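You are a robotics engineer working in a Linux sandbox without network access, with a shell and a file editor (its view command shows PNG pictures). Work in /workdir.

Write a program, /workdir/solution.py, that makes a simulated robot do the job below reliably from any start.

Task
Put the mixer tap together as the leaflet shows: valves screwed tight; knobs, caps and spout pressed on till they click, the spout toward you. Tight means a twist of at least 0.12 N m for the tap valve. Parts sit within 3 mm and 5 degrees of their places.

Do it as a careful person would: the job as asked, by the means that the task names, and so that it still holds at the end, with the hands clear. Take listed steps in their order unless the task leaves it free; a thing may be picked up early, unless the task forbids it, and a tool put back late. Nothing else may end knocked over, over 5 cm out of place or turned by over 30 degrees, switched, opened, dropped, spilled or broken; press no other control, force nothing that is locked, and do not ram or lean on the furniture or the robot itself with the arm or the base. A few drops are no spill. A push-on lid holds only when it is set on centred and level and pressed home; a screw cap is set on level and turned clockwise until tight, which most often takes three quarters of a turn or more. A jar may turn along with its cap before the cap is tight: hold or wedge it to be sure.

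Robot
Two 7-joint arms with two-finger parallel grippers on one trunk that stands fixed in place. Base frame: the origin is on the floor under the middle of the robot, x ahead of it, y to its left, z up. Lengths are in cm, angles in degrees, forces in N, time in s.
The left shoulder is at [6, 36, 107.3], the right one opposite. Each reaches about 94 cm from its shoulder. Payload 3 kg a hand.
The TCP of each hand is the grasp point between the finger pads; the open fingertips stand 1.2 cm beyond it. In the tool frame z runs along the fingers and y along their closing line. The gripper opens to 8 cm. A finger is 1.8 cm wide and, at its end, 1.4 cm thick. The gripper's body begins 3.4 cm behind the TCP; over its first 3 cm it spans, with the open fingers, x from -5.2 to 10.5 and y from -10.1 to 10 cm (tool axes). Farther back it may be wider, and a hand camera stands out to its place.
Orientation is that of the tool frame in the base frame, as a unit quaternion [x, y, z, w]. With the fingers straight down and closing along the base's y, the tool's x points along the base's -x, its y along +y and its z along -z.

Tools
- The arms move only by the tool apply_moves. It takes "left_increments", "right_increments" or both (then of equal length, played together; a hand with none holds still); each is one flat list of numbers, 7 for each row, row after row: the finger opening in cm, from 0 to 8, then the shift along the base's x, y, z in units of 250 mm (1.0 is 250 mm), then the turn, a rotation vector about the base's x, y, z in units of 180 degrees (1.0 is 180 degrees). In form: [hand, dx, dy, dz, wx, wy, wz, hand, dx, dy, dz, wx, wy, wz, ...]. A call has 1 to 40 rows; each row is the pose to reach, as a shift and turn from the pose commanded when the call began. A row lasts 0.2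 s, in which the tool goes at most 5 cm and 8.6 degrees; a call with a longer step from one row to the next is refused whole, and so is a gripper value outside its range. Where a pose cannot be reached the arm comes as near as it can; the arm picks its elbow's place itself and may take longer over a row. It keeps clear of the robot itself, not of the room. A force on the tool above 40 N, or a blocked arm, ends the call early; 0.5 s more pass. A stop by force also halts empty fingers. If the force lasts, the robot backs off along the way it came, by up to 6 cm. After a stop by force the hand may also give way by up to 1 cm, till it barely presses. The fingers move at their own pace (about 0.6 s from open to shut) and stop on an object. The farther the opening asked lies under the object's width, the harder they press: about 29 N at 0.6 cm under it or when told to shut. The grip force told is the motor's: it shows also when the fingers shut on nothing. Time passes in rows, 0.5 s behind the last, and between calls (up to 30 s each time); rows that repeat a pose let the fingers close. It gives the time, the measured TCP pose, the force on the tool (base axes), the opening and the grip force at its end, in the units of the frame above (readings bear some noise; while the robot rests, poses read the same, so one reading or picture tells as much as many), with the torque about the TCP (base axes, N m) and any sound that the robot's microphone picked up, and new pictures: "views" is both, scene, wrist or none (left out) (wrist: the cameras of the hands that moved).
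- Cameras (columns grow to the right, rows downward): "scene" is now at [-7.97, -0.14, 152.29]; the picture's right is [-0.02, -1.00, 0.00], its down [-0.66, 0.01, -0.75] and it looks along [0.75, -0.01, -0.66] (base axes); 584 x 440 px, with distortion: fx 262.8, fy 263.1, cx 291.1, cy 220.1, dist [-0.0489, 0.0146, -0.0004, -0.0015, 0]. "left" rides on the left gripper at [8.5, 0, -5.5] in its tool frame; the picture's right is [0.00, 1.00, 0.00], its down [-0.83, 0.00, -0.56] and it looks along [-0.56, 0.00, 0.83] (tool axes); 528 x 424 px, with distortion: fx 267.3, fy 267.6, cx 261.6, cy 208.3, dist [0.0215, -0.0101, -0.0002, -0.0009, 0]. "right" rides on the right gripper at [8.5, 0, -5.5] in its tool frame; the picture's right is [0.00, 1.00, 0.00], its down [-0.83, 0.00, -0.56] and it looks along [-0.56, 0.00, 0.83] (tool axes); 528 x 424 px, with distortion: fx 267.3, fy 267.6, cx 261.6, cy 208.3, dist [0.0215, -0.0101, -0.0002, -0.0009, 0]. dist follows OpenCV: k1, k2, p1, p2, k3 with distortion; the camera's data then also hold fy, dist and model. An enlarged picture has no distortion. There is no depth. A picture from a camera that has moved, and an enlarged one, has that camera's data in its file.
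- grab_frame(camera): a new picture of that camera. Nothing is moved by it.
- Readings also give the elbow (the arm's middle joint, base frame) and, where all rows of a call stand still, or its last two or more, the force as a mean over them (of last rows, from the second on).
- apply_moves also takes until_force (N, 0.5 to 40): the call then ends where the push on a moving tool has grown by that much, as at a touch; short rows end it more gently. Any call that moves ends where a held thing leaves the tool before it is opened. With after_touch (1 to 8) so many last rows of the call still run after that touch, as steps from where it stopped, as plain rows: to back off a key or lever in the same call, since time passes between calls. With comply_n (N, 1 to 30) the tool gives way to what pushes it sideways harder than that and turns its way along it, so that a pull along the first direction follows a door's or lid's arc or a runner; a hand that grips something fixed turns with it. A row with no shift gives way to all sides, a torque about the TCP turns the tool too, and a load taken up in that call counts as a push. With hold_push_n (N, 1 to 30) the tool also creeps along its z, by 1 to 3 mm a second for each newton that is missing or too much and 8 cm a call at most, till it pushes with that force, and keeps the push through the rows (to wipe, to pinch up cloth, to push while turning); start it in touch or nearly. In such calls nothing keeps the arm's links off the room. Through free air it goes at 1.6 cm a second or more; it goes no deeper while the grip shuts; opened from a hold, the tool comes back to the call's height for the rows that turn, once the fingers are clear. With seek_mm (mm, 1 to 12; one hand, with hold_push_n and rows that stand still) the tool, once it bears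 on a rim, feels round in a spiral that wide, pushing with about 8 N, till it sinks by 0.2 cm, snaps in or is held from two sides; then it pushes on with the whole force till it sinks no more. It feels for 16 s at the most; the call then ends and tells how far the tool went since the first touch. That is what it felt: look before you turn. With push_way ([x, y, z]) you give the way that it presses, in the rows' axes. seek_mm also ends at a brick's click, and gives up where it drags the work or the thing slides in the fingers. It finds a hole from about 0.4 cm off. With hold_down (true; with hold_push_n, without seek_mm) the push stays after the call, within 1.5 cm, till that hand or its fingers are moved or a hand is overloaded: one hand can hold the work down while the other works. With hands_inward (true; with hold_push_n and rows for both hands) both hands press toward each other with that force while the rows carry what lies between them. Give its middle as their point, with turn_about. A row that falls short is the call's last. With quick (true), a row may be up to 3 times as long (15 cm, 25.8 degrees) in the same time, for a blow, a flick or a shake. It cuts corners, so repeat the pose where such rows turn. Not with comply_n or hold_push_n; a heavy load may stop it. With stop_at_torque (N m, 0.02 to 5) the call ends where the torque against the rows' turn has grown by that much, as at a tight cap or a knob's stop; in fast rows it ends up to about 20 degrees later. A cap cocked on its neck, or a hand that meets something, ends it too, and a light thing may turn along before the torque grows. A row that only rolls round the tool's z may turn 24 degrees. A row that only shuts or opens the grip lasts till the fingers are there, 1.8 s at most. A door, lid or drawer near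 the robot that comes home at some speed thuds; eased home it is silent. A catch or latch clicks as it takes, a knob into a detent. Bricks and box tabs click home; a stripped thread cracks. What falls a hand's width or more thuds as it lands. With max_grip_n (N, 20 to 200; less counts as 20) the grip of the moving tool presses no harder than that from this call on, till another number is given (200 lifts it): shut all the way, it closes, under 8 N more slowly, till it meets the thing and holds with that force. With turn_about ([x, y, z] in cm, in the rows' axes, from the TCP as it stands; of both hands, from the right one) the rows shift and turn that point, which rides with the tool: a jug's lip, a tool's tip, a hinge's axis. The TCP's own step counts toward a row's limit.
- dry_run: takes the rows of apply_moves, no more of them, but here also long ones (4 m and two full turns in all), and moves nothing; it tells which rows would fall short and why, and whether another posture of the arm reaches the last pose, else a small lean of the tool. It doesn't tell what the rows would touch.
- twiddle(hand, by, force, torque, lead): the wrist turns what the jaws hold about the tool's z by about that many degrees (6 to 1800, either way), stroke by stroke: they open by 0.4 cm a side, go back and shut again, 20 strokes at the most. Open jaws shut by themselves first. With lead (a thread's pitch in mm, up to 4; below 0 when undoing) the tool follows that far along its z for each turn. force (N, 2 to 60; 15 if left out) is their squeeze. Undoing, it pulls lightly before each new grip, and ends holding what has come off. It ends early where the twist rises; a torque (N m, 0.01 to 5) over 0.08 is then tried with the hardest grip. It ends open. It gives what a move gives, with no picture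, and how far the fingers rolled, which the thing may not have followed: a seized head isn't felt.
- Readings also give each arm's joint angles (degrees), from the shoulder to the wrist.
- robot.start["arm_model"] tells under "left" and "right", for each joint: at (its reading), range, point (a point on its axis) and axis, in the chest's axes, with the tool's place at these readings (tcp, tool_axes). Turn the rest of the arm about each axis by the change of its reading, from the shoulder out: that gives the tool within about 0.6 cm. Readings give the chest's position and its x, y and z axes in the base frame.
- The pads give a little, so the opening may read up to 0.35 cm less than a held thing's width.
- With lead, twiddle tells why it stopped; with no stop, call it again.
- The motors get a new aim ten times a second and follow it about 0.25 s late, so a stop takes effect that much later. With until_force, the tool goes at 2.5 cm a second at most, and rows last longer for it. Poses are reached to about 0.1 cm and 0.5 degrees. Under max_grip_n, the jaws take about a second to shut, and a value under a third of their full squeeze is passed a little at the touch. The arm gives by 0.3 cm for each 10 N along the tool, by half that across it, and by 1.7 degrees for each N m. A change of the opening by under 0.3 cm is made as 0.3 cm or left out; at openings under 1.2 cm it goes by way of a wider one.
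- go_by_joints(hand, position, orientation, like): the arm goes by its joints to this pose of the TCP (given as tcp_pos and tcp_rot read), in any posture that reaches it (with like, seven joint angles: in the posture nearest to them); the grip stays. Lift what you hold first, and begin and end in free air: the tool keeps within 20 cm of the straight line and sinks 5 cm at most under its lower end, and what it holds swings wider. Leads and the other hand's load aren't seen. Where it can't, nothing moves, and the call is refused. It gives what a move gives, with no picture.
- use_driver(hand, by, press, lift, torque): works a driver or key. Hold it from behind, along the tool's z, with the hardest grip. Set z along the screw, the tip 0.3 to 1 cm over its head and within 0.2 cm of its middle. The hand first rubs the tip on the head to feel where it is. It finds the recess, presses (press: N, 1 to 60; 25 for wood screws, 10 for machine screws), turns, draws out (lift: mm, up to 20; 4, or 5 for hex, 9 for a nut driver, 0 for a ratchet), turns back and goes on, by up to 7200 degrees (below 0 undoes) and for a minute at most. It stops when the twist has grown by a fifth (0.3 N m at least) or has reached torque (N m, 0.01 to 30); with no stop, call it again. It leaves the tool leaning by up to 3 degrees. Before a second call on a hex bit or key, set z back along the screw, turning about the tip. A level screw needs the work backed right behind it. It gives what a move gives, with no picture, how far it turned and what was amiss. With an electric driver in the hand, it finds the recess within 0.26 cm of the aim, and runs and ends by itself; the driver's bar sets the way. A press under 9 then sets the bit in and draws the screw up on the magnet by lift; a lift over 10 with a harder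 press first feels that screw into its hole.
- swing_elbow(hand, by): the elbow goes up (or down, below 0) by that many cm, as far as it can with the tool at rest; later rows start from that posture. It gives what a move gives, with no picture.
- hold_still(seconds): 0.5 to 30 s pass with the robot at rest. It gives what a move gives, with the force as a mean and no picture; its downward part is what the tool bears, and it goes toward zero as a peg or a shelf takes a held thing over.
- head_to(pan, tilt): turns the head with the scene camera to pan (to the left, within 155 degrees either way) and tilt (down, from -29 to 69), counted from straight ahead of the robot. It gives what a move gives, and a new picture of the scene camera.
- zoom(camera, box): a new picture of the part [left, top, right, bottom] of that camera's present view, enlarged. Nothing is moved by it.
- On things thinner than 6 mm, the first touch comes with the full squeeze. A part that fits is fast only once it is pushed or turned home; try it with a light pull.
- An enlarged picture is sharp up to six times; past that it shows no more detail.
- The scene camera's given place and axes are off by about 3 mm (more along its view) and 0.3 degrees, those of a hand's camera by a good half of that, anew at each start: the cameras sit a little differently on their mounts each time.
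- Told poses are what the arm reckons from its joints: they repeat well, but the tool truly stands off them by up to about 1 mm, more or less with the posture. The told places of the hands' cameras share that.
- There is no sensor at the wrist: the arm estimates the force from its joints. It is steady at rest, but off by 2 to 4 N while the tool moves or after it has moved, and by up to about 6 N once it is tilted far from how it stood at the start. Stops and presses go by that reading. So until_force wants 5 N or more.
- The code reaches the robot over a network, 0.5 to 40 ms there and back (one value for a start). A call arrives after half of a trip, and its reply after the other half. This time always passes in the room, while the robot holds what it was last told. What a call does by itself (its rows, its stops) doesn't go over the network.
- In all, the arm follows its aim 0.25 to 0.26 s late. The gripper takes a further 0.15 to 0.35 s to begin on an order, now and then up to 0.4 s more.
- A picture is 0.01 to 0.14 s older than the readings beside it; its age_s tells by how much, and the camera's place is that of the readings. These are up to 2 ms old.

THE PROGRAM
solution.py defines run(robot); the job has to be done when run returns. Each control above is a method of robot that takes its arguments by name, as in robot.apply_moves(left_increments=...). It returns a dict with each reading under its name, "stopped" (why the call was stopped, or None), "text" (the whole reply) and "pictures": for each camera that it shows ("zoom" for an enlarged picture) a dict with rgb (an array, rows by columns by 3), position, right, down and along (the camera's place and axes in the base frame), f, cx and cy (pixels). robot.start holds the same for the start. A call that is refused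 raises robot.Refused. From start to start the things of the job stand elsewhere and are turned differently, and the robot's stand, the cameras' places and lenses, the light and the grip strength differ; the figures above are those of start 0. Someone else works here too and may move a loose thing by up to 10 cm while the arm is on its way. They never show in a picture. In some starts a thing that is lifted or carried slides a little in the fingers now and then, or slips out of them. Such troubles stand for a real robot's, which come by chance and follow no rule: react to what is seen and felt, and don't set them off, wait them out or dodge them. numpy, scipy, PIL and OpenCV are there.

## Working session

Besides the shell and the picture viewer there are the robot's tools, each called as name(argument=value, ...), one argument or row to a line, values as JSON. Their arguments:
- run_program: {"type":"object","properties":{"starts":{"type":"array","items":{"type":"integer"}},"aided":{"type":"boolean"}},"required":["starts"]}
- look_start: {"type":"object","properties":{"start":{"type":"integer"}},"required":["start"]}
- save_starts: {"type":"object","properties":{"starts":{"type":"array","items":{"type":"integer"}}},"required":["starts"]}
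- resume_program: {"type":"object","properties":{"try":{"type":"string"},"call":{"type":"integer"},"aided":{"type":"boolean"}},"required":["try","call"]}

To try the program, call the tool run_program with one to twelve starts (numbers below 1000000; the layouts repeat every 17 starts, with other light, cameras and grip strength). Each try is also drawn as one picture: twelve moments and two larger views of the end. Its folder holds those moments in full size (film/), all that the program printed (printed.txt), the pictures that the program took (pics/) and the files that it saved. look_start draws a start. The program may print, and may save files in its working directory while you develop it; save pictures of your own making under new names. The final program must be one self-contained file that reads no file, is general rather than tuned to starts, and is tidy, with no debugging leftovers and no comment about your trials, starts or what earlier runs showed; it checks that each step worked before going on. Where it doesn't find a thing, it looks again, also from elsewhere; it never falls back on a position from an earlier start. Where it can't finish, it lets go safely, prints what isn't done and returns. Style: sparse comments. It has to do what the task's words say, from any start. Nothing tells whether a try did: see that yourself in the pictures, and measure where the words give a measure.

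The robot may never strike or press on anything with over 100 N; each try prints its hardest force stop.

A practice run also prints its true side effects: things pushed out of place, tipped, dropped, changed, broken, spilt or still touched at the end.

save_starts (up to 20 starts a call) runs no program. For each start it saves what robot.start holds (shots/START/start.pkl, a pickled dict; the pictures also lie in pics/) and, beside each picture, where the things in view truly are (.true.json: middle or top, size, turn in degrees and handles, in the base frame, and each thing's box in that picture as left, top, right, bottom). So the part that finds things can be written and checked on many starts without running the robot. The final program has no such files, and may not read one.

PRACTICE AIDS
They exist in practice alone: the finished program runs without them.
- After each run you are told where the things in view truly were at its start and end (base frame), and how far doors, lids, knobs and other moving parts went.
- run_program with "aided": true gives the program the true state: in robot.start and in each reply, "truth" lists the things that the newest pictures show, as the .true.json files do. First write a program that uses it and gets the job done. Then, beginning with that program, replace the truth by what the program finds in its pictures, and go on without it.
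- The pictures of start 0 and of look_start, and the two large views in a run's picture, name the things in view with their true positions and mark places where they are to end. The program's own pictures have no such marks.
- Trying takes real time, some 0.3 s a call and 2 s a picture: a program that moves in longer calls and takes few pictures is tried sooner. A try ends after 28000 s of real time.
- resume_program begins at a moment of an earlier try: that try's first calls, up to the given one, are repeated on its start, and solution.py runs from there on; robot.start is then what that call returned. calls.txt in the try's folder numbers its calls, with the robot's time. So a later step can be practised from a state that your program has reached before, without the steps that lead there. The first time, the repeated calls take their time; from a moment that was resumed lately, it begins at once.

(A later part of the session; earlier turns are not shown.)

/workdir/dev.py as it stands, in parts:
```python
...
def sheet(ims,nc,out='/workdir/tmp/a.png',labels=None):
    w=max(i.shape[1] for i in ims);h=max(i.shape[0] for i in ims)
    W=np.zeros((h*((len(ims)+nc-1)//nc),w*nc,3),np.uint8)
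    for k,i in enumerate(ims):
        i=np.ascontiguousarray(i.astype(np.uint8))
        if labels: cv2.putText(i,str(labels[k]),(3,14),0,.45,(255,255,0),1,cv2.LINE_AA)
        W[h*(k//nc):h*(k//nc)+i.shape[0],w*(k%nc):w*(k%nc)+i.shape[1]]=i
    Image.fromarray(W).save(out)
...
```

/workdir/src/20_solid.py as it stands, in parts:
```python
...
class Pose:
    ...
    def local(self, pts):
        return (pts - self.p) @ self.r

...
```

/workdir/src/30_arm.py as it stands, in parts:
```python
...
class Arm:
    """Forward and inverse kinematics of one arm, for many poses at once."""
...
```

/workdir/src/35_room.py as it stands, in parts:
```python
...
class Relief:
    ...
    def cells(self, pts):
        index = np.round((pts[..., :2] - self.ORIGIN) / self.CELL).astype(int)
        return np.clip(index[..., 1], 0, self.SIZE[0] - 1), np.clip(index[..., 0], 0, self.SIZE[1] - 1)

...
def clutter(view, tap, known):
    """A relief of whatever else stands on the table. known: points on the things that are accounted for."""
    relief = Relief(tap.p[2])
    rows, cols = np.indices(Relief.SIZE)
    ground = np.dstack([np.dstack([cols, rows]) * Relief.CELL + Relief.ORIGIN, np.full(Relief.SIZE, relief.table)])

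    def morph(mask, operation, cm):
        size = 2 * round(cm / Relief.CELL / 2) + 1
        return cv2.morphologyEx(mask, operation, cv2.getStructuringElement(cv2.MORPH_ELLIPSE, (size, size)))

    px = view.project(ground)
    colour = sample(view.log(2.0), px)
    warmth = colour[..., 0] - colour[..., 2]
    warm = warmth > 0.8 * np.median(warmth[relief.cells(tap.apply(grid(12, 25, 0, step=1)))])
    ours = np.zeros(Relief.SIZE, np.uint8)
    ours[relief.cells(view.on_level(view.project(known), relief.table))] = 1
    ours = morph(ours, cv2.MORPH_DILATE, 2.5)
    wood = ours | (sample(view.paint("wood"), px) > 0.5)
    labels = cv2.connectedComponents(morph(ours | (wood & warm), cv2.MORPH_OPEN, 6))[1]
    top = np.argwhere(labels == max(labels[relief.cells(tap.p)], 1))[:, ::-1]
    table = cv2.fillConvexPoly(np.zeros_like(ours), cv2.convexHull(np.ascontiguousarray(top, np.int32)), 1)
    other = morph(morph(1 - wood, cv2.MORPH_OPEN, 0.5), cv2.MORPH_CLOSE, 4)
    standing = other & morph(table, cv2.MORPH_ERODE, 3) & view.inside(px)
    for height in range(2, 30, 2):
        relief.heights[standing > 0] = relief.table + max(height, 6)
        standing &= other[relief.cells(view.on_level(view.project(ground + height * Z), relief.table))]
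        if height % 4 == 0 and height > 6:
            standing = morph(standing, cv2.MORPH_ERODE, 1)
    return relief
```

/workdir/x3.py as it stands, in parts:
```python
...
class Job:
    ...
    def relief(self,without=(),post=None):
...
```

```bash
cd /workdir && cat src/50_grips.py x3.py x4.py dev.py t16.py t17.py t12.py
```

```text
# ---------------------------------------------------------------- grips and places

PAD = np.array([0, 0, 0.3])


class Grip:
    """The tool's pose in a part's axes. Only a grip from the top can fit the part."""

    def __init__(self, pose, width, cost, top=True):
        self.pose, self.width, self.cost, self.top = pose, width, cost, top
        self.wide = width + 1.3


def grip_at(point, rot, anchor=PAD):
    return Pose(point - rot @ anchor, rot)


def top_grip(kind, tilt):
    rot = turn(Y, tilt) @ DOWN
    corner = np.array([-0.8 * np.sign(tilt), 0, 1.2])
    anchor = np.array([-0.45 * np.clip(tilt / 20, -1, 1), 0, 0.75])
    pose = grip_at((kind.tips + (rot @ (anchor - corner))[2]) * Z, rot, anchor)
    return Grip(pose, kind.width, (abs(tilt) / (7 if kind.soft else 14)) ** 1.5)


def spout_grips():
    shape, grips = SPOUT.shape, []
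    arch = shape.rise * Z + shape.bend * (X - turn(Y, 32) @ X)
    for tilt, flip in itertools.product((0, 8, -8, 16, -16, 25, -25), (0, 180)):
        rot = turn(Y, tilt) @ turn(Z, flip) @ DOWN
        grips.append(Grip(grip_at(arch, rot), SPOUT.width, abs(tilt) / 12 + 8 * bool(flip)))
    for height, way, tilt, flip in itertools.product((6, 8), (0, 30, -30), (45, 60, 80), (0, 180)):
        rot = turn(Z, way) @ turn(Y, -tilt) @ turn(Z, flip) @ DOWN
        grips.append(Grip(grip_at(height * Z, rot), SPOUT.width, 1 + abs(way) / 30, top=False))
    return [g for g in grips if palm_gap(g.pose, SPOUT.skin) > 0.45]


def top_grips(kind):
    if kind is SPOUT:
        return [g for g in spout_grips() if g.top]
    tilts = (0,) if kind is VALVE else (0, 6, -6, 12, -12, 20, -20, 27, 34, 41)
    return [g for g in (top_grip(kind, t) for t in tilts) if palm_gap(g.pose, kind.skin) > 0.3]


def side_grips(thing):
    """Grips across a lying valve, whose axes have y level and x upward."""
    grips = []
    for flip, lean in itertools.product((0, 180), (0, 9, 18)):
        rot = turn(Y, 90 + lean) @ turn(Z, flip) @ DOWN
        grips.append(Grip(grip_at((2.08 + lean / 55) * Z, rot, 0.5 * Z), 2.4, lean / 5, top=False))
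    return grips


def spins(kind):
    return [Pose(0 * Z, turn(Z, a)) for a in ((0,) if kind is SPOUT else range(0, 360, 15))]


def hand_gap(first, second):
    """The room between two hands that hold a part with these grips."""
    boxes = np.vstack([Gripper(first.wide).fingers, Gripper.PALM, Gripper.WRIST])
    pts = first.pose.local(second.pose.apply(Gripper(second.wide).skin()))
    return min(box_gap(boxes[6:], pts), 4 * box_gap(boxes[:6], pts) + 0.5)


class Thing:
    def __init__(self, kind, pose):
        self.kind, self.pose = kind, pose
        self.held = None
        self.step = None

    @property
    def upright(self):
        return angle(self.pose.axis, Z) < 20


class Step:
    """A part's place on a post, with its foot's heights over the post's shoulder."""

    def __init__(self, kind, post, clear, release, home, press=False):
        self.kind, self.post, self.press = kind, post, press
        self.clear, self.release, self.home = clear, release, home


STEPS = [Step(INSERT, 0, 0.3, -0.42, -4.0), Step(COLLAR, 0, 0.3, -3.7, -4.2),
         *(Step(JUMPER, side, 0.3, -1.05, -1.2) for side in (1, -1)),
         *(Step(SEAL, side, 1.7, 0.33, 0) for side in (1, -1)), Step(RING, 0, 0.3, 0.33, 0),
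         *(Step(VALVE, side, 1.7, -0.4, -0.4) for side in (1, -1)),
         *(Step(SHROUD, side, 4.1, -1.7, -1.8) for side in (1, -1)),
         *(Step(KNOB, side, 4.1, 2.4, 2.4, True) for side in (1, -1)),
         Step(RED_CAP, 1, 5.6, 4.9, 4.9, True), Step(BLUE_CAP, -1, 5.6, 4.9, 4.9, True),
         Step(SPOUT, 0, 0.4, -1.7, -1.7, True)]
def brief(r):
    return [l for l in r['text'].split('\n') if not any(l.startswith(k) for k in ('left_','right_','chest','head','time_s','truth','left joints','right joints'))]
def lying(base,axis):
    y=unit(np.cross(axis,Z)); return Pose(base,np.column_stack([np.cross(y,axis),y,axis]))
class Job:
    def __init__(self,robot):
        self.robot=robot; rd=dict(robot.start); self.hands=[Hand(robot,rd,n) for n in ('left','right')]
        self.table=74; self.tap=Pose([64.4,20.43,74],turn(Z,-45)); self.things=[]
        for t in robot.start['truth']:
            k=[k for k in KIT if k.name==t['name']]
            if not k: continue
            k=k[0]; c=np.array(t['centre'])
            if k is VALVE: a=turn(Z,t['yaw'])@turn(Y,107.6)@Z; P=lying(c-2.25*a,a)
            elif k is SPOUT: r=turn(Z,t['yaw']-90); P=Pose(c*[1,1,0]+75.2*Z-4.4*r[:,0],r); self.rack=Pose(P.p*[1,1,0]+74*Z,r)
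            else: P=Pose([*c[:2],t['foot_top_z'][0]])
            self.things.append(Thing(k,P))
    def post(self,side): return self.tap@Pose([0,side*SPREAD,SIDE if side else CENTRE])
    def relief(self,without=(),post=None):
        r=Relief(self.table)
        r.add_slab(self.tap,-4.8,4.8,11.5,BOARD); r.add_slab(self.tap,-2.6,2.6,10.2,BODY)
        r.add_slab(self.tap,20,30,30,27)
        for s in (0,1,-1):
            if s!=post: r.add_disc(self.post(s).p+LIP*Z,1.6)
        r.add_slab(self.rack,-18.8,3.6,4.6,RACK); r.add_disc(self.rack.p+SOCKET*Z,2.3)
        for t in self.things:
            if t not in without and t.held is None and not (t.step and t.step.post==post): r.add(t.pose.apply(t.kind.skin))
        return r
    def park(self,h):
        s=1 if h.name=='left' else -1; goal=Pose([40,50*s,108],turn(Z,20*s)@DOWN)
        if norm(h.pose.p-goal.p)>1: h.travel(goal,self.relief())
    def best(self,h,base,kind,grip,relief,hover=6,turns=None):
        poses=[base@s@grip.pose for s in (turns or spins(kind))]; c=h.rate(poses,grip.wide,relief,hover); k=np.argmin(c); return c[k]+grip.cost,poses[k]
    def tru(self,kind): return [(t['centre'],t['tilt'],t['yaw']) for t in self.hands[0].readings['truth'] if t['name']==kind.name]
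    def sight(self,h,thing,span=.8,slack=(1,1,.08,0,0,0),screens=()):
        k=thing.kind; P=thing.pose
        v=h.look(P.apply(k.shape.top/2*Z) if k is not SPOUT else P.apply([2,0,7]),(max(k.shape.radius,k.shape.top/2)+span+.4) if k is not SPOUT else 10); v.screens+=screens
        poses=[P@Pose(0*Z,turn(Z,a)) for a in ((0,15,30,45) if k is VALVE else (0,))]
        s,Q=search([v],k.shape,poses,grid(span,span,0,step=.04),.04); s,Q=refine([v],k.shape,Q,slack)
        note('sight',k.name,s,Q.p,Q.p-P.p,Q.axis,pics=drawn([v],k.shape,Q)); return s,Q
    def pick(self,h,thing,grip,tool):
        k=thing.kind; rel=thing.pose.inverse()@tool; h.grip=min(8,grip.wide)
        h.travel(tool+6*Z,self.relief())
        s,Q=self.sight(h,thing,slack=(1,1,.08,0,0,0) if thing.upright and k is not SPOUT else (1,1,.08,3,3,8))
        if k is VALVE: Q=lying(Q.p,Q.axis)
        thing.pose=Q; r=h.line(Q@rel,step=2,until_force=12); note('down',brief(r),h.pose.p-(Q@rel).p)
        h.jaws(0); h.jaws(0); note('grip',h.opening,h.reading('grip_force'))
        thing.held=h.pose.inverse()@Q; h.load=thing; h.line(h.pose+(4 if k is not SPOUT else 3.5)*Z,step=1.5)
    def inhand(self,h):
        thing=h.load; k=thing.kind; shape=Squashed(k.shape,.5) if k.soft else k.shape; P=h.pose@thing.held
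        v=h.look(P.apply(k.shape.top/2*Z) if k is not SPOUT else P.apply(3.5*Z),max(k.shape.radius,k.shape.top/2)+.8 if k is not SPOUT else 5)
        s0,Q0=refine([v],shape,P,[.1,.05,.02,1,1,3],h.pose.r,(12,8,6,4,3,2))
        s,Q=refine([v],shape,Q0,[.3,.05,.3,2,5,5],h.pose.r,(12,8,6,4,3,2)); i=h.pose.inverse()
        note('held',k.name,h.opening,thing.held.p,s0,(i@Q0).p,(i@Q0).axis,s,(i@Q).p,(i@Q).axis,pics=drawn([v],shape,Q0)+drawn([v],shape,Q))
        thing.held=i@(Q0 if s<s0+.05 else Q); return h.pose@thing.held,shape
    def place(self,h,step,grip,tool):
        thing=h.load; k=thing.kind; D=self.post(step.post)
        h.travel(tool+(step.clear+2.2-step.release)*Z,self.relief())
        Q,shape=self.inhand(h)
        mark=[t for t in self.things if t.step and t.step.post==step.post and t.kind in (VALVE,SHROUD,KNOB)]
        S,M=(mark[-1].kind.shape,mark[-1].pose) if mark else ((SIDE_POST if step.post else CENTRE_POST),D)
        v=h.look(M.apply(S.top*Z),2.8); v.screens.append((Q,shape)); s,M2=search([v],S,[M],grid(.3,.3,0,step=.03),.03); s,M2=refine([v],S,M2,[1,1,.03,0,0,0])
        note('mark',s,M2.p-M.p,pics=drawn([v],S,M2))
        foot=np.array([*M2.p[:2],D.p[2]]); rot=swing(Q.axis,Z)@h.pose.r
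        if k is SPOUT: rot=self.tap.r@turn(Z,180)@thing.held.r.T
        off=rot@thing.held.p
        def at(z): return Pose(foot+z*Z-off,rot)
        h.line(at(step.clear+.4),step=2); note('near',h.pose.p-at(0).p,h.reading('wrist_force'))
        r=h.line(at(step.release),step=.4,until_force=8); note('in',brief(r),h.pose.p-at(0).p,h.reading('wrist_force'),self.tru(k),pics=[(h.look(M.apply(S.top*Z),4),)])
        if step.press:
            for f in (10,18,28):
                r=h.line(h.pose,hold=9,hold_push_n=f,push_way=[0,0,-1]); note('press',f,brief(r),h.pose.p-at(0).p,h.reading('wrist_force'),self.tru(k))
                if 'click' in r['text']: break
        if k.soft:
            for g in (2.2,2.8,3.7): h.jaws(g)
        else: r=h.jaws(grip.width+1 if k is not VALVE else 3.5); note('open',brief(r))
        h.load=None; thing.held=None; thing.step=step; thing.pose=Pose(foot+step.home*Z,(self.tap.r@turn(Z,180) if k is SPOUT else np.eye(3)))
        z=(h.pose.p-at(0).p)[2]
        if k is VALVE:
            P=Pose(foot+z*Z); v=h.look(P.p+2*Z,3); s,P=search([v],k.shape,[P@Pose(0*Z,turn(Z,a)) for a in range(0,60,10)],grid(.2,.2,.4,step=.04),.03); s,P=refine([v],k.shape,P,[.1,.1,.3,3,3,10]); note('stands',s,P.p-foot,P.axis,self.tru(k),pics=drawn([v],k.shape,P))
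            h.line(Pose(foot+(P.p[2]-foot[2]+1.25+1.2)*Z,h.pose.r),step=1,until_force=8)
            for i in range(3):
                r=h.call('twiddle',hand=h.name,by=900,force=15,torque=.2,lead=1.5); note('twiddle',brief(r),h.pose.p-foot,h.opening,self.tru(k),pics=[(h.look(P.p+2*Z,3),)])
                if r['stopped']: break
            h.grip=min(8,h.opening)
        h.line(h.pose+7*Z,step=2); v=h.look(thing.pose.apply(k.shape.top/2*Z),4 if k is not SPOUT else 10)
        s,P=search([v],k.shape,[thing.pose@Pose(0*Z,turn(Z,a)) for a in ((0,15,30,45) if k is VALVE else (0,))],grid(.1,.1,.5,step=.04),.03); s,P=refine([v],k.shape,P,[.05,.05,.5,3,3,10]); note('after',s,P.p-foot,P.axis,self.tru(k),pics=drawn([v],k.shape,P))
        if k in (VALVE,SHROUD,KNOB) and s>.3: thing.pose=P
    def handover(self,a,b,gb):
        thing=a.load; k=thing.kind; self.inhand(a); rel=self.relief()
        spots=[self.tap.apply([x,y,z]) for x in (-10,) for y in (-24,-16,-8,0,8) for z in ((15,19) if k is not SPOUT else (18,24))]
        tools=[Pose(p,turn(Z,yaw)@turn(Y,t)@DOWN) for p in spots for yaw in (60,90,120,-60,-90,-120) for t in (-60,-45,45,60)]
        ca=a.rate(tools,3,rel,0); cb=b.rate([t@thing.held@gb.pose for t in tools],gb.wide,rel,0)
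        side=np.array([(t.axis-(t@thing.held@gb.pose).axis)[1]*(1 if a.name=='right' else -1) for t in tools])
        c=ca+cb-3*side+np.array([t.p[2]/10 for t in tools]); i=np.argmin(c); note('meet',c[i],ca[i],cb[i],tools[i].p,tools[i].axis)
        a.travel(tools[i],rel); self.inhand(a); P=a.pose@thing.held
        rel.add(a.pose.apply(a.skin())); b.grip=gb.wide; goal=P@gb.pose; b.travel(goal+-12*goal.axis,rel); b.line(goal+-4*goal.axis)
        v=b.look(P.apply(2.5*Z),3.5); v.screens.append((a.pose,Gripper(a.opening)))
        s,Q=search([v],k.shape,[P],grid(.4,.4,.4,step=.05),.04); s,Q=refine([v],k.shape,Q,[.15,.15,.15,1,1,1]); note('offer',s,Q.p-P.p,Q.axis-P.axis,pics=drawn([v],k.shape,Q))
        r=b.line(Q@gb.pose,step=1.5,until_force=8); note('meet',brief(r),b.pose.p-(Q@gb.pose).p); b.jaws(0); b.jaws(0); note('took',b.opening,b.reading('wrist_force'),a.reading('wrist_force'))
        thing.held=b.pose.inverse()@Q; a.jaws(4); a.load=None; b.load=thing; a.line(a.pose+-9*a.pose.axis); self.inhand(b); self.park(a)
    def do(self,step):
        k=step.kind; D=self.post(step.post)+step.release*Z
        if k is SPOUT: D=Pose(D.p,self.tap.r@turn(Z,180))
        there=self.relief(post=step.post); opts=[]
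        for thing in [t for t in self.things if t.kind is k and not t.step]:
            here=self.relief([thing])
            for h in self.hands:
                if k is VALVE:
                    b=self.hands[h is self.hands[0]]
                    for ga in side_grips(thing):
                        c1,t1=self.best(h,thing.pose,k,ga,here,turns=[Pose(0*Z)])
                        for a in (0,180):
                            g=top_grips(k)[0]; gb=Grip(Pose(0*Z,turn(Z,a))@g.pose,g.width,0); c2,t2=self.best(b,D,k,gb,there); opts.append((c1+c2+cramp(hand_gap(ga,gb)),thing,h,ga,t1,b,gb,t2))
                else:
                    for g in top_grips(k):
                        c1,t1=self.best(h,thing.pose,k,g,here); c2,t2=self.best(h,D,k,g,there); opts.append((c1+c2,thing,h,g,t1,h,g,t2))
        c,thing,a,ga,t1,b,gb,t2=min(opts,key=lambda o:o[0]); note('plan',k.name,c,a.name,b.name,t1.axis,bearing(t1.r[:,0]),bearing(t2.r[:,0]))
        self.park(self.hands[a is self.hands[0]])
        self.pick(a,thing,ga,t1)
        if b is not a: self.handover(a,b,gb)
        self.place(b,step,gb,t2)
def run(robot):
    j=Job(robot)
    for h in j.hands: h.calibrate()
    for i,s in enumerate(STEPS):
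        if s.post==-1: continue
        j.do(s)
import pickle
def brief(r):
    return [l[:60] for l in r['text'].split('\n') if not any(l.startswith(k) for k in ('left_','right_','chest','head','time_s','truth','left joints','right joints'))]
def shim(robot,n):
    s=pickle.load(open(f'/workdir/shots/{n}/start.pkl','rb')); robot.start['pictures']=s['pictures']
def run(robot):
    shim(robot,1); rd=dict(robot.start); h=Hand(robot,rd,'left'); h.grip=0
    def about(P,c,rot,dz=0): return Pose(c+rot@(P.p-c)+dz*Z,rot@P.r)
    K=np.array([64.39,20.45,83.81]); P=h.pose; a0=0
    for a1 in (0,20,30,40,50):
        if a1: h.play([about(P,K,turn(Z,a)) for a in list(range(a0+5,a1+1,5))+[a1]])
        a0=a1
        r=h.call('apply_moves',left_increments=[0,0,0,0,0,0,0]*16,hold_push_n=24,push_way=[0,0,-1],comply_n=4); print(a1,brief(r),h.pose.p-P.p,h.reading('wrist_force'))
        if 'snap' in r['text']: break
        h.call('apply_moves',left_increments=[0,0,0,.8/25,0,0,0]*2); h.line(about(P,K,turn(Z,a1)))
    P=h.pose
    r=h.play([about(P,K,turn(Z,a)) for a in (3,6,9,12,15,15)],stop_at_torque=.5); print(brief(r),twist(P.r,h.pose.r),h.reading('torque'))
    h.jaws(3.1); h.line(h.pose+5*Z)
import glob,pickle,json,sys,time
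for _f in sorted(glob.glob('/workdir/src/*.py')): exec(compile(open(_f).read(),_f,'exec'))
from PIL import Image
np.set_printoptions(precision=3,suppress=True,linewidth=170)
def overlay(v,pts,sc=1,col=(0,255,255),im=None):
    if im is None: im=np.ascontiguousarray(cv2.resize(v.rgb,None,fx=sc,fy=sc,interpolation=cv2.INTER_CUBIC).clip(0,255).astype(np.uint8))
    for u in v.project(pts):
        u=(u+.5)*sc-.5
        if abs(u).max()<5000: cv2.circle(im,(int(u[0]*8),int(u[1]*8)),5,col,-1,cv2.LINE_AA,3)
    return im
def sheet(ims,nc,out='/workdir/tmp/a.png',labels=None):
    w=max(i.shape[1] for i in ims);h=max(i.shape[0] for i in ims)
    W=np.zeros((h*((len(ims)+nc-1)//nc),w*nc,3),np.uint8)
    for k,i in enumerate(ims):
        i=np.ascontiguousarray(i.astype(np.uint8))
        if labels: cv2.putText(i,str(labels[k]),(3,14),0,.45,(255,255,0),1,cv2.LINE_AA)
        W[h*(k//nc):h*(k//nc)+i.shape[0],w*(k%nc):w*(k%nc)+i.shape[1]]=i
    Image.fromarray(W).save(out)
def loadpic(f):
    d=json.load(open(f[:-4]+'.json')); d['rgb']=np.array(Image.open(f).convert('RGB')); return d
from t12 import *
import os
def setup(n):
    d=pickle.load(open(f'sv/{n}.pkl','rb')); T=true_things(d['truth']); v=panorama(d['scene'])
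    f=f'tmp/tap{n}.pkl'
    if os.path.exists(f): p,r,sh=pickle.load(open(f,'rb')); tap=Pose(p,r)
    else:
        tap=find_tap(v); tap=Pose(v.on_level(v.project(tap.p+6*Z),80)-6*Z,tap.r); _,seen=refine([v],TAP,tap,[3,3,0,0,0,3],reaches=(4,3,2))
        H=[View(d[h][0]) for h in ('left','right')]
        _,tap=search(H,TAP,[seen],grid(1.5,1.5,0,step=.1),.1); s,tap=refine(H,TAP,tap,[3,3,0,0,0,3],reaches=(3,2)); sh=tap.p-seen.p
        pickle.dump((tap.p,tap.r,sh),open(f,'wb'))
    v.pos=v.pos+sh; v.screens=[(tap,TAP)]
    return d,T,v,tap
if __name__=='__main__':
  for n in [int(a) for a in sys.argv[1:]] or range(17):
    d,T,v,tap=setup(n); t0=time.time(); spots=tap.apply(grid(22,44,0,step=.39)); out=[]; FF={k:find_parts(v,k,spots) for k in dict.fromkeys(KIT)}; ALL=sum(FF.values(),[])
    for k in dict.fromkeys(KIT):
        F=FF[k]; tr=[P for kk,P in T if kk is k]; s=k.name.split()[-1][:4]+':'
        hit=set()
        for sc,P in F:
            e=[norm(P.p-Q.p) for Q in tr]; i=int(np.argmin(e))
            if e[i]<1: s+=f' {sc:.2f}'+(f'(e{e[i]:.1f})' if e[i]>.45 else '')+(f'(a{angle(P.r[:,0],tr[i].r[:,0]):.0f})' if k is SPOUT else ''); hit.add(i)
            elif sc>.3 and not any(sc<s2 and norm((P.p-P2.p)[:2])<4 for s2,P2 in ALL):
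                near=[kk.name.split()[-1][:3] for kk,Q in T if norm((Q.p-P.p)[:2])<3.5]; s+=f' F{sc:.2f}{near[0] if near else tap.local(P.p)[:2].round().astype(int)}'
        s+=' MISS'*(len(tr)-len(hit)); out.append(s)
    print(n,'|'.join(out),round(time.time()-t0),flush=True)
from t16 import *
ims=[]
for n in [int(a) for a in sys.argv[1:]]:
    d,T,v,tap=setup(n); r=Relief(74); r.add_slab(tap,-4.8,4.8,11.5,BOARD); r.add_slab(tap,-2.6,2.6,10.2,BODY)
    known=np.vstack([P.apply(k.skin) for k,P in T]+[tap.apply(grid(4.7,11.4,0,step=.5)+h*Z) for h in (0,3)]+[tap.apply(grid(2.5,10,0,step=.5)+5.6*Z)]+[tap.apply(seat(s)+p.skin()) for s,p in ((0,CENTRE_POST),(1,SIDE_POST),(-1,SIDE_POST))])
    t0=time.time(); c=clutter(v,tap,known); print(time.time()-t0)
    rows,cols=np.indices(Relief.SIZE); g=np.dstack([np.dstack([cols,rows])*.25+Relief.ORIGIN,np.full(Relief.SIZE,74.)]); im=sample(v.rgb,v.project(g))
    h=c.heights; im[...,0]=np.where(h>0,255*(h-74)/28,im[...,0]); im[...,2]=np.where(h>0,255,im[...,2]); im[...,1]*=np.where(h>0,.5,1)
    ims.append(im[130:620,80:460].transpose(1,0,2)[::-1,::-1])
sheet(ims,3)
from dev import *
def lying(base,axis):
    y=unit(np.cross(axis,Z)); return Pose(base,np.column_stack([np.cross(y,axis),y,axis]))
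def true_things(truth):
    out=[]
    for t in truth:
        k=[k for k in KIT if k.name==t['name']]
        if not k: continue
        k=k[0]; c=np.array(t['centre'])
        if k is VALVE: a=turn(Z,t['yaw'])@turn(Y,107.6)@Z; P=lying(c-2.25*a,a)
        elif k is SPOUT: r=turn(Z,t['yaw']-90); P=Pose(c*[1,1,0]+75.2*Z-4.4*r[:,0],r)
        else: P=Pose([*c[:2],t['foot_top_z'][0]])
        out.append((k,P))
    return out
if __name__=='__main__':
  import collections
  S=collections.defaultdict(list)
  for n in range(17):
    d=pickle.load(open(f'sv/{n}.pkl','rb')); T=true_things(d['truth'])
    if n==0: print([(len(d[k]),d[k][0]['f'],d[k][0]['rgb'].shape) for k in ('scene','left','right')], [(p['cx'],p['cy']) for p in d['scene']])
    for cam in ('scene','left','right'):
        for p in d[cam]:
            v=View(p)
            for k,P in T:
                if k is SPOUT or not v.inside(v.project(P.p),40): continue
                s,Q=search([v],k.shape,[P],grid(1.4,1.4,0,step=.1) if cam=='scene' else grid(.4,.4,0,step=.08),.1)
                if s<.35: continue
                pts=k.skin[~k.shape.hides(k.skin,Q.local(v.pos))]
                if k.colour=='chrome': pts=pts[pts[:,2]>k.shape.top-.3]
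                if k is JUMPER: pts=pts[pts[:,2]>.6]
                c=v.colours(Q.apply(pts)); w=v.colours(np.array([[*P.p[:2],74]])+np.array([4*heading(a) for a in range(0,360,20)])); w=w[w.sum(1)>0]
                f=lambda c:[np.median(c[:,0]-c[:,1]),np.median(c[:,2]-c[:,1]),np.median(c.mean(1))]
                S[k.name].append(f(c)+f(w)+[s]); S['wood '+cam].append(f(w)*2+[s])
  for k,v in S.items():
    v=np.array(v); print(k.ljust(16),len(v),*[np.percentile(x,[1,50,99]).round(2) for x in (v[:,0],v[:,1],v[:,2],v[:,2]-v[:,5],v[:,6])])
```

View /workdir/start0/pics/000_scene.png

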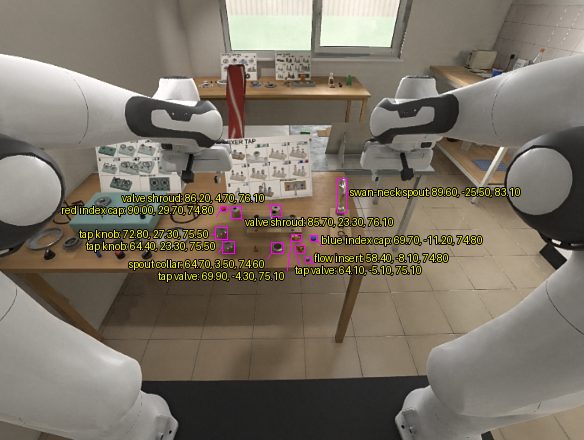

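```bash
cd /workdir && python t17.py 0 3 10 11 13 15 >/dev/null; cat sh.py
```

```text
import sys,glob,cv2,numpy as np
# sh.py run n n n ... : sheet of noted pictures
run=sorted(glob.glob(f'/workdir/runs/{sys.argv[1]}*'))[0]; ims=[]
sc=float([a[2:] for a in sys.argv if a.startswith('s=')][0]) if any(a.startswith('s=') for a in sys.argv) else .7
for a in sys.argv[2:]:
    if a.startswith('s='): continue
    fs=sorted(glob.glob(f'{run}/n{int(a):03d}_*.jpg')) if a.isdigit() else [f for k in range(int(a.split('-')[0]),int(a.split('-')[1])+1) for f in glob.glob(f'{run}/n{k:03d}_*.jpg')] if a[0].isdigit() else sorted(glob.glob(f'{run}/n*{a}*.jpg'))
    for f in fs:
        im=cv2.imread(f); n=max(1,round(im.shape[1]/540)); w=im.shape[1]//n
        for k in range(n):
            t=cv2.resize(im[:,k*w:(k+1)*w],(int(528*sc),int(425*sc)),interpolation=cv2.INTER_AREA); cv2.putText(t,f.split('/')[-1][1:-4],(3,13),0,.45,(0,255,255),1,cv2.LINE_AA); ims.append(t)
nc=min(len(ims),max(1,int(1600/(528*sc))))
while len(ims)%nc: ims.append(0*ims[0])
cv2.imwrite('/workdir/tmp/a.png',np.vstack([np.hstack(ims[i:i+nc]) for i in range(0,len(ims),nc)]))
```

View /workdir/tmp/a.png

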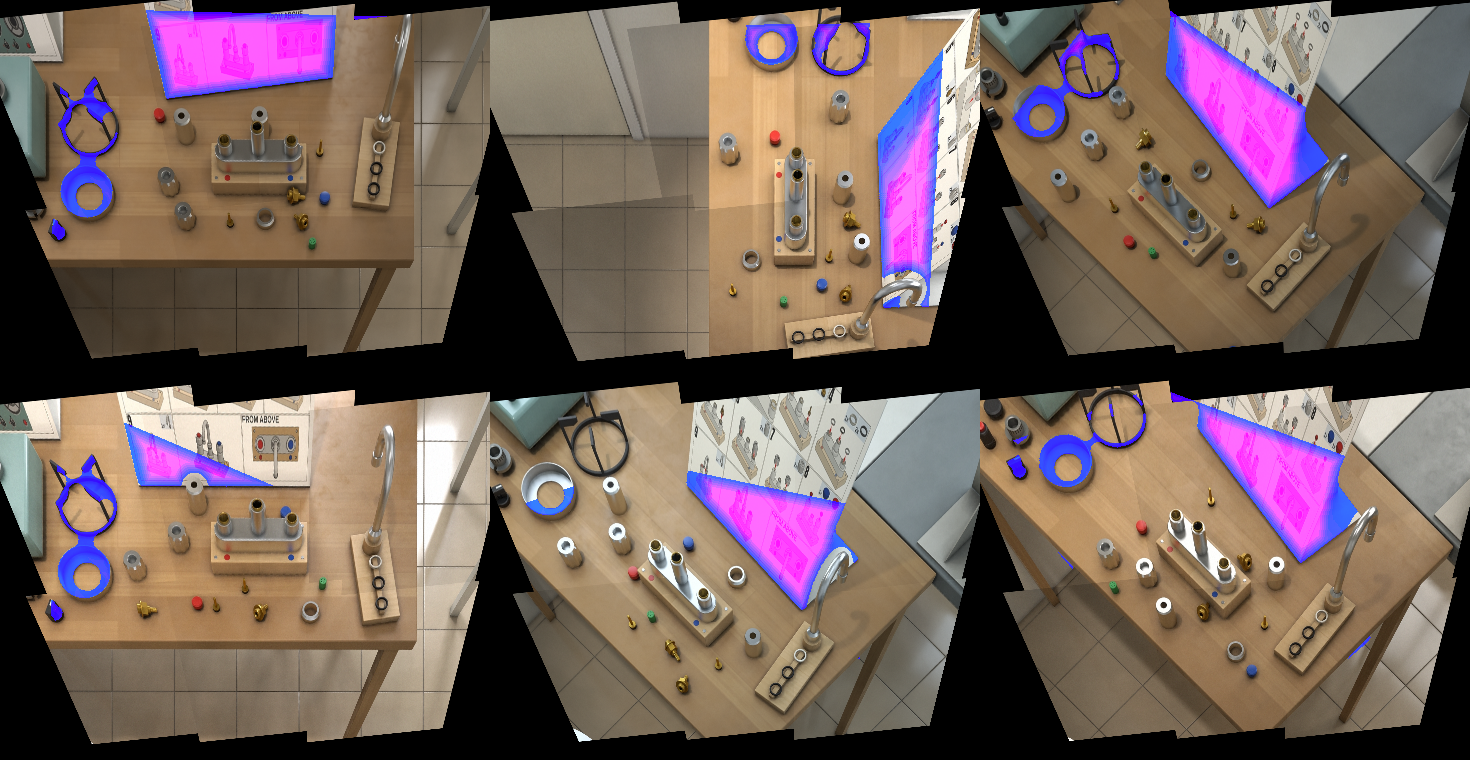

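```bash
cd /workdir && python - <<'E'
s=open('src/35_room.py').read()
old=s[s.index("    top = np.argwhere(labels"):s.index("    other = morph(")]
new='''    level = tap.local(ground)[..., :2]
    low, high = np.percentile(level[labels == max(labels[relief.cells(tap.p)], 1)], [0.4, 99.6], axis=0)
    table = ((level > low) & (level < high)).all(2).astype(np.uint8)
'''
s=s.replace(old,new)
open('src/35_room.py','w').write(s)
s=open('t17.py').read().replace("sheet(ims,3)","sheet([cv2.resize(i,None,fx=.55,fy=.55,interpolation=cv2.INTER_AREA) for i in ims],6)")
open('t17.py','w').write(s)
E
python t17.py $(seq 0 16) >/dev/null
```

```text
(no output)
```

View /workdir/tmp/a.png

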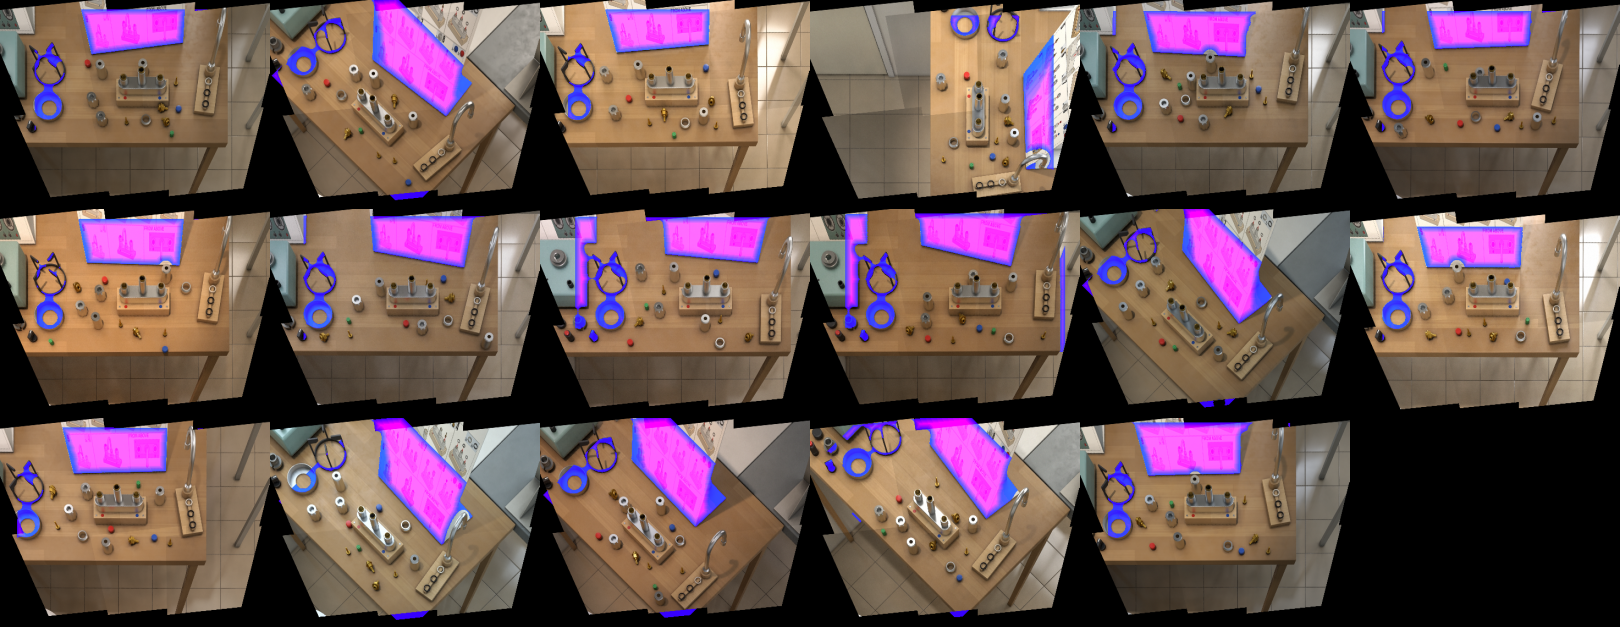

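```bash
cd /workdir; cat > /tmp/q.py <<'E'
from dev import *
s=pickle.load(open('shots/1/start.pkl','rb')); a=Arm(s,'left'); print(a.points,a.tcp,a.low,a.high)
print([k for k in s]); print({k:v for k,v in s['pictures']['scene'].items() if k!='rgb'})
d=pickle.load(open('sv/1.pkl','rb')); print([(t['name'],t['centre'],t.get('size')) for t in d['truth']][:20])
E
PYTHONPATH=. python /tmp/q.py; ls runs/017*/ | head -80 | tr '\n' ' '; grep -E "plan|held|mark|sight" runs/017*/printed.txt | cut -c1-190 | head -60
```

```text
calls.txt film film.png n001_mount.jpg n002_mount.jpg n004_sight.jpg n007_held.jpg n008_mark.jpg n010_in.jpg n012_after.jpg n014_sight.jpg n017_held.jpg n018_mark.jpg n020_in.jpg n022_after.jpg n024_sight.jpg n027_held.jpg n028_mark.jpg n030_in.jpg n032_after.jpg n034_sight.jpg n037_held.jpg n038_mark.jpg n040_in.jpg n041_after.jpg n043_sight.jpg n046_held.jpg n047_mark.jpg n049_in.jpg n050_after.jpg n052_sight.jpg n055_held.jpg n057_held.jpg n058_offer.jpg n061_held.jpg n062_held.jpg n063_mark.jpg n065_in.jpg n067_stands.jpg n068_twiddle.jpg n069_twiddle.jpg n070_after.jpg n072_sight.jpg n075_held.jpg n076_mark.jpg n078_in.jpg n080_after.jpg n082_sight.jpg n085_held.jpg n086_mark.jpg n088_in.jpg n093_after.jpg n095_sight.jpg n098_held.jpg n099_mark.jpg n101_in.jpg n106_after.jpg n108_sight.jpg n111_held.jpg n112_mark.jpg n114_in.jpg n119_after.jpg pics printed.txt solution.py 3 plan flow insert 1.348 left left [ 0.074 -0.074 -0.995] 135.0 165.0
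4 sight flow insert 0.733 [59.57  28.386 74.042] [ 0.07  -0.014  0.042] [0. 0. 1.]
7 held flow insert 1.63 [ 0.254 -0.016  2.063] 0.752 [ 0.247 -0.011  2.055] [-0.105  0.005 -0.994] 0.736 [ 0.259 -0.01   2.044] [-0.105  0.005 -0.994]
8 mark 0.557 [0.048 0.016 0.012]
13 plan spout collar 3.263 left left [ 0.  0. -1.] -165.0 165.0
14 sight spout collar 0.633 [75.675 37.086 74.057] [ 0.075 -0.014  0.057] [-0. -0.  1.]
17 held spout collar 4.51 [-0.01  -0.045  1.463] 0.568 [0.019 0.001 1.457] [ 0.002  0.    -1.   ] 0.57 [0.025 0.002 1.453] [ 0.001 -0.    -1.   ]
18 mark 0.485 [0.025 0.035 0.009]
23 plan washer jumper 0.219 left left [ 0.  0. -1.] 150.0 165.0
24 sight washer jumper 0.608 [45.889 13.235 74.048] [-0.011 -0.065  0.048] [-0.  0.  1.]
27 held washer jumper 0.5 [-0.023 -0.055  2.822] 0.424 [-0.069 -0.032  2.823] [ 0.004  0.007 -1.   ] 0.527 [ 0.042 -0.021  2.686] [ 0.055  0.005 -0.998]
28 mark 0.581 [0.06  0.028 0.011]
33 plan valve seal 3.279 left left [ 0.  0. -1.] 120.0 180.0
34 sight valve seal 0.554 [45.199 -3.821 76.25 ] [-0.001 -0.021  0.05 ] [-0.  0.  1.]
37 held valve seal 1.27 [-0.011 -0.005  1.21 ] -0.004 [-0.017 -0.005  1.21 ] [ 0.    -0.002 -1.   ] -0.016 [-0.     0.003  1.199] [-0.006  0.001 -1.   ]
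38 mark 0.501 [0.08  0.066 0.021]
42 plan spout ring 16.113 left left [ 0.101 -0.027 -0.995] -15.0 180.0
43 sight spout ring 0.491 [48.372 -7.606 76.236] [-0.028 -0.006  0.036] [ 0. -0.  1.]
46 held spout ring 2.86 [-0.156 -0.039  1.325] 0.074 [-0.208 -0.04   1.32 ] [ 0.115 -0.003 -0.993] 0.078 [-0.02  -0.047  1.18 ] [ 0.108  0.002 -0.994]
47 mark 0.544 [0.022 0.059 0.005]
51 plan tap valve 176.817 right left [ 0.301 -0.026 -0.953] -5.0 180.0
52 sight tap valve 0.553 [74.385 13.015 75.769] [-0.052  0.002 -0.012] [-0.948  0.095 -0.305]
55 held tap valve 2.45 [ 1.91  -0.038  0.567] 0.465 [2.066 0.025 0.57 ] [-1.    -0.014  0.009] 0.459 [2.089 0.028 0.555] [-1.    -0.016  0.011]
57 held tap valve 2.45 [2.066 0.025 0.57 ] 0.384 [2.072 0.026 0.573] [-1.    -0.014  0.008] 0.388 [2.046 0.027 0.595] [-1.    -0.014  0.005]
61 held tap valve 0.72 [-0.049 -0.017  4.361] 0.327 [-0.085 -0.01   4.356] [-0.011 -0.003 -1.   ] 0.341 [-0.011  0.005  4.25 ] [ 0.004 -0.001 -1.   ]
62 held tap valve 0.72 [-0.085 -0.01   4.356] 0.304 [-0.051 -0.004  4.351] [-0.016 -0.002 -1.   ] 0.334 [ 0.001 -0.01   4.259] [-0.002  0.003 -1.   ]
63 mark 0.453 [ 0.057  0.034 -0.002]
71 plan valve shroud 0.506 left left [ 0.  0. -1.] 120.0 30.0
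72 sight valve shroud 0.652 [81.187 21.67  74.054] [ 0.087 -0.03   0.054] [0. 0. 1.]
75 held valve shroud 3.98 [ 0.027 -0.013  3.196] 0.66 [ 0.019 -0.01   3.201] [-0.002  0.004 -1.   ] 0.66 [ 0.017 -0.01   3.203] [-0.003  0.004 -1.   ]
76 mark 0.605 [-0.023 -0.017  0.006]
81 plan tap knob 0.045 left left [ 0.  0. -1.] 75.0 45.0
82 sight tap knob 0.728 [76.218 51.423 74.036] [ 0.018 -0.077  0.036] [0. 0. 1.]
85 held tap knob 4.44 [-0.002 -0.007  2.124] 0.613 [-0.044 -0.002  2.103] [-0.001  0.001 -1.   ] 0.615 [-0.014 -0.002  2.089] [-0.003  0.001 -1.   ]
86 mark 0.108 [-0.02  -0.044  0.001]
94 plan red index cap 0.032 left left [ 0.  0. -1.] 75.0 60.0
95 sight red index cap 0.637 [81.184 43.593 74.015] [-0.016 -0.007  0.015] [-0.  0.  1.]
98 held red index cap 2.45 [0.014 0.062 1.965] 0.344 [-0.014  0.052  1.967] [-0.014 -0.009 -1.   ] 0.561 [-0.156 -0.002  2.113] [-0.025  0.011 -1.   ]
99 mark 0.662 [-0.004 -0.014  0.003]
107 plan swan-neck spout 9.528 left left [ 0.177 -0.211 -0.961] 130.0 -45.0
108 sight swan-neck spout 0.541 [ 51.585 -11.442  75.219] [ 0.013 -0.113  0.019] [ 0.01  -0.009  1.   ]
111 held swan-neck spout 1.78 [ 3.956 -0.036 12.058] 0.598 [ 3.805 -0.008 12.054] [-0.274  0.003 -0.962] 0.637 [ 3.784  0.002 11.947] [-0.259  0.001 -0.966]
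112 mark 0.036 [-0.271  0.269 -0.001]Traceback (most recent call last):
  File "/tmp/q.py", line 1, in <module>
    from dev import *
  File "/workdir/dev.py", line 2, in <module>
    for _f in sorted(glob.glob('/workdir/src/*.py')): exec(compile(open(_f).read(),_f,'exec'))
                                                      ~~~~^^^^^^^^^^^^^^^^^^^^^^^^^^^^^^^^^^^^
  File "/workdir/src/00_head.py", line 4, in <module>
    import cv2
ModuleNotFoundError: No module named 'cv2'
```

```bash
cd /workdir && mv /tmp/q.py tmp/q.py; echo $PYTHONPATH; PYTHONPATH=.:$PYTHONPATH python tmp/q.py; python sh.py 017 34 37 43 46 86 112 98 27 s=.6
```

```text
[[  6.01  36.   107.31]
 [  6.01  36.   107.31]
 [ -8.61  36.8  135.31]
 [ -1.32  36.29 139.14]
 [ 36.5   33.86 128.81]
 [ 36.5   33.86 128.81]
 [ 45.29  33.31 118.12]] [ 45.3   33.31 108.12] [-159.  -94. -159.   40. -159.  -28. -204.] [159.  94. 159. 169. 159. 174. 114.]
['stopped', 'text', 'time_s', 'left_tcp_pos', 'left_tcp_rot', 'left_wrist_force', 'left_torque', 'left_opening', 'left_grip_force', 'left_joint angles', 'left_elbow', 'right_tcp_pos', 'right_tcp_rot', 'right_wrist_force', 'right_torque', 'right_opening', 'right_grip_force', 'right_joint angles', 'right_elbow', 'chest position', 'chest axes', 'head pan, tilt', 'pictures', 'arm_model']
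{'position': array([ -8.74,   0.31, 150.97]), 'right': array([ 0.04 , -0.999,  0.   ]), 'down': array([-0.769, -0.03 , -0.638]), 'along': array([ 0.638,  0.025, -0.77 ]), 'f': 257.6, 'cx': 291.1, 'cy': 220.1, 'fy': 257.9, 'dist': array([-0.049,  0.015, -0.   , -0.002,  0.   ]), 'model': 'radial', 'age_s': 0.03}
[('valve seal', [42.0, 0.1, 76.4], [3.0, 3.0, 0.4]), ('valve seal', [45.2, -3.8, 76.4], [3.0, 3.0, 0.4]), ('spout ring', [48.4, -7.6, 76.4], [3.0, 3.0, 0.4]), ('spout collar', [75.6, 37.1, 74.6], [4.6, 4.6, 1.3]), ('flow insert', [59.5, 28.4, 74.8], [1.8, 1.8, 1.6]), ('washer jumper', [48.4, 20.5, 75.4], [1.7, 1.7, 2.9]), ('valve shroud', [81.1, 21.7, 76.1], [4.2, 4.2, 4.2]), ('washer jumper', [45.9, 13.3, 75.4], [1.7, 1.7, 2.9]), ('valve shroud', [62.9, 4.8, 76.1], [4.2, 4.2, 4.2]), ('tap valve', [72.3, 13.2, 75.1], [3.0, 3.0, 4.5]), ('tap knob', [84.4, 30.6, 75.5], [4.5, 4.5, 3.1]), ('red index cap', [81.2, 43.6, 74.8], [2.6, 2.6, 1.5]), ('tap valve', [57.8, 34.7, 75.1], [3.0, 3.0, 4.5]), ('tap knob', [76.2, 51.5, 75.5], [4.5, 4.5, 3.1]), ('blue index cap', [36.2, 7.2, 74.8], [2.6, 2.6, 1.5]), ('swan-neck spout', [54.4, -14.7, 83.1], [3.0, 11.6, 15.5])]
```

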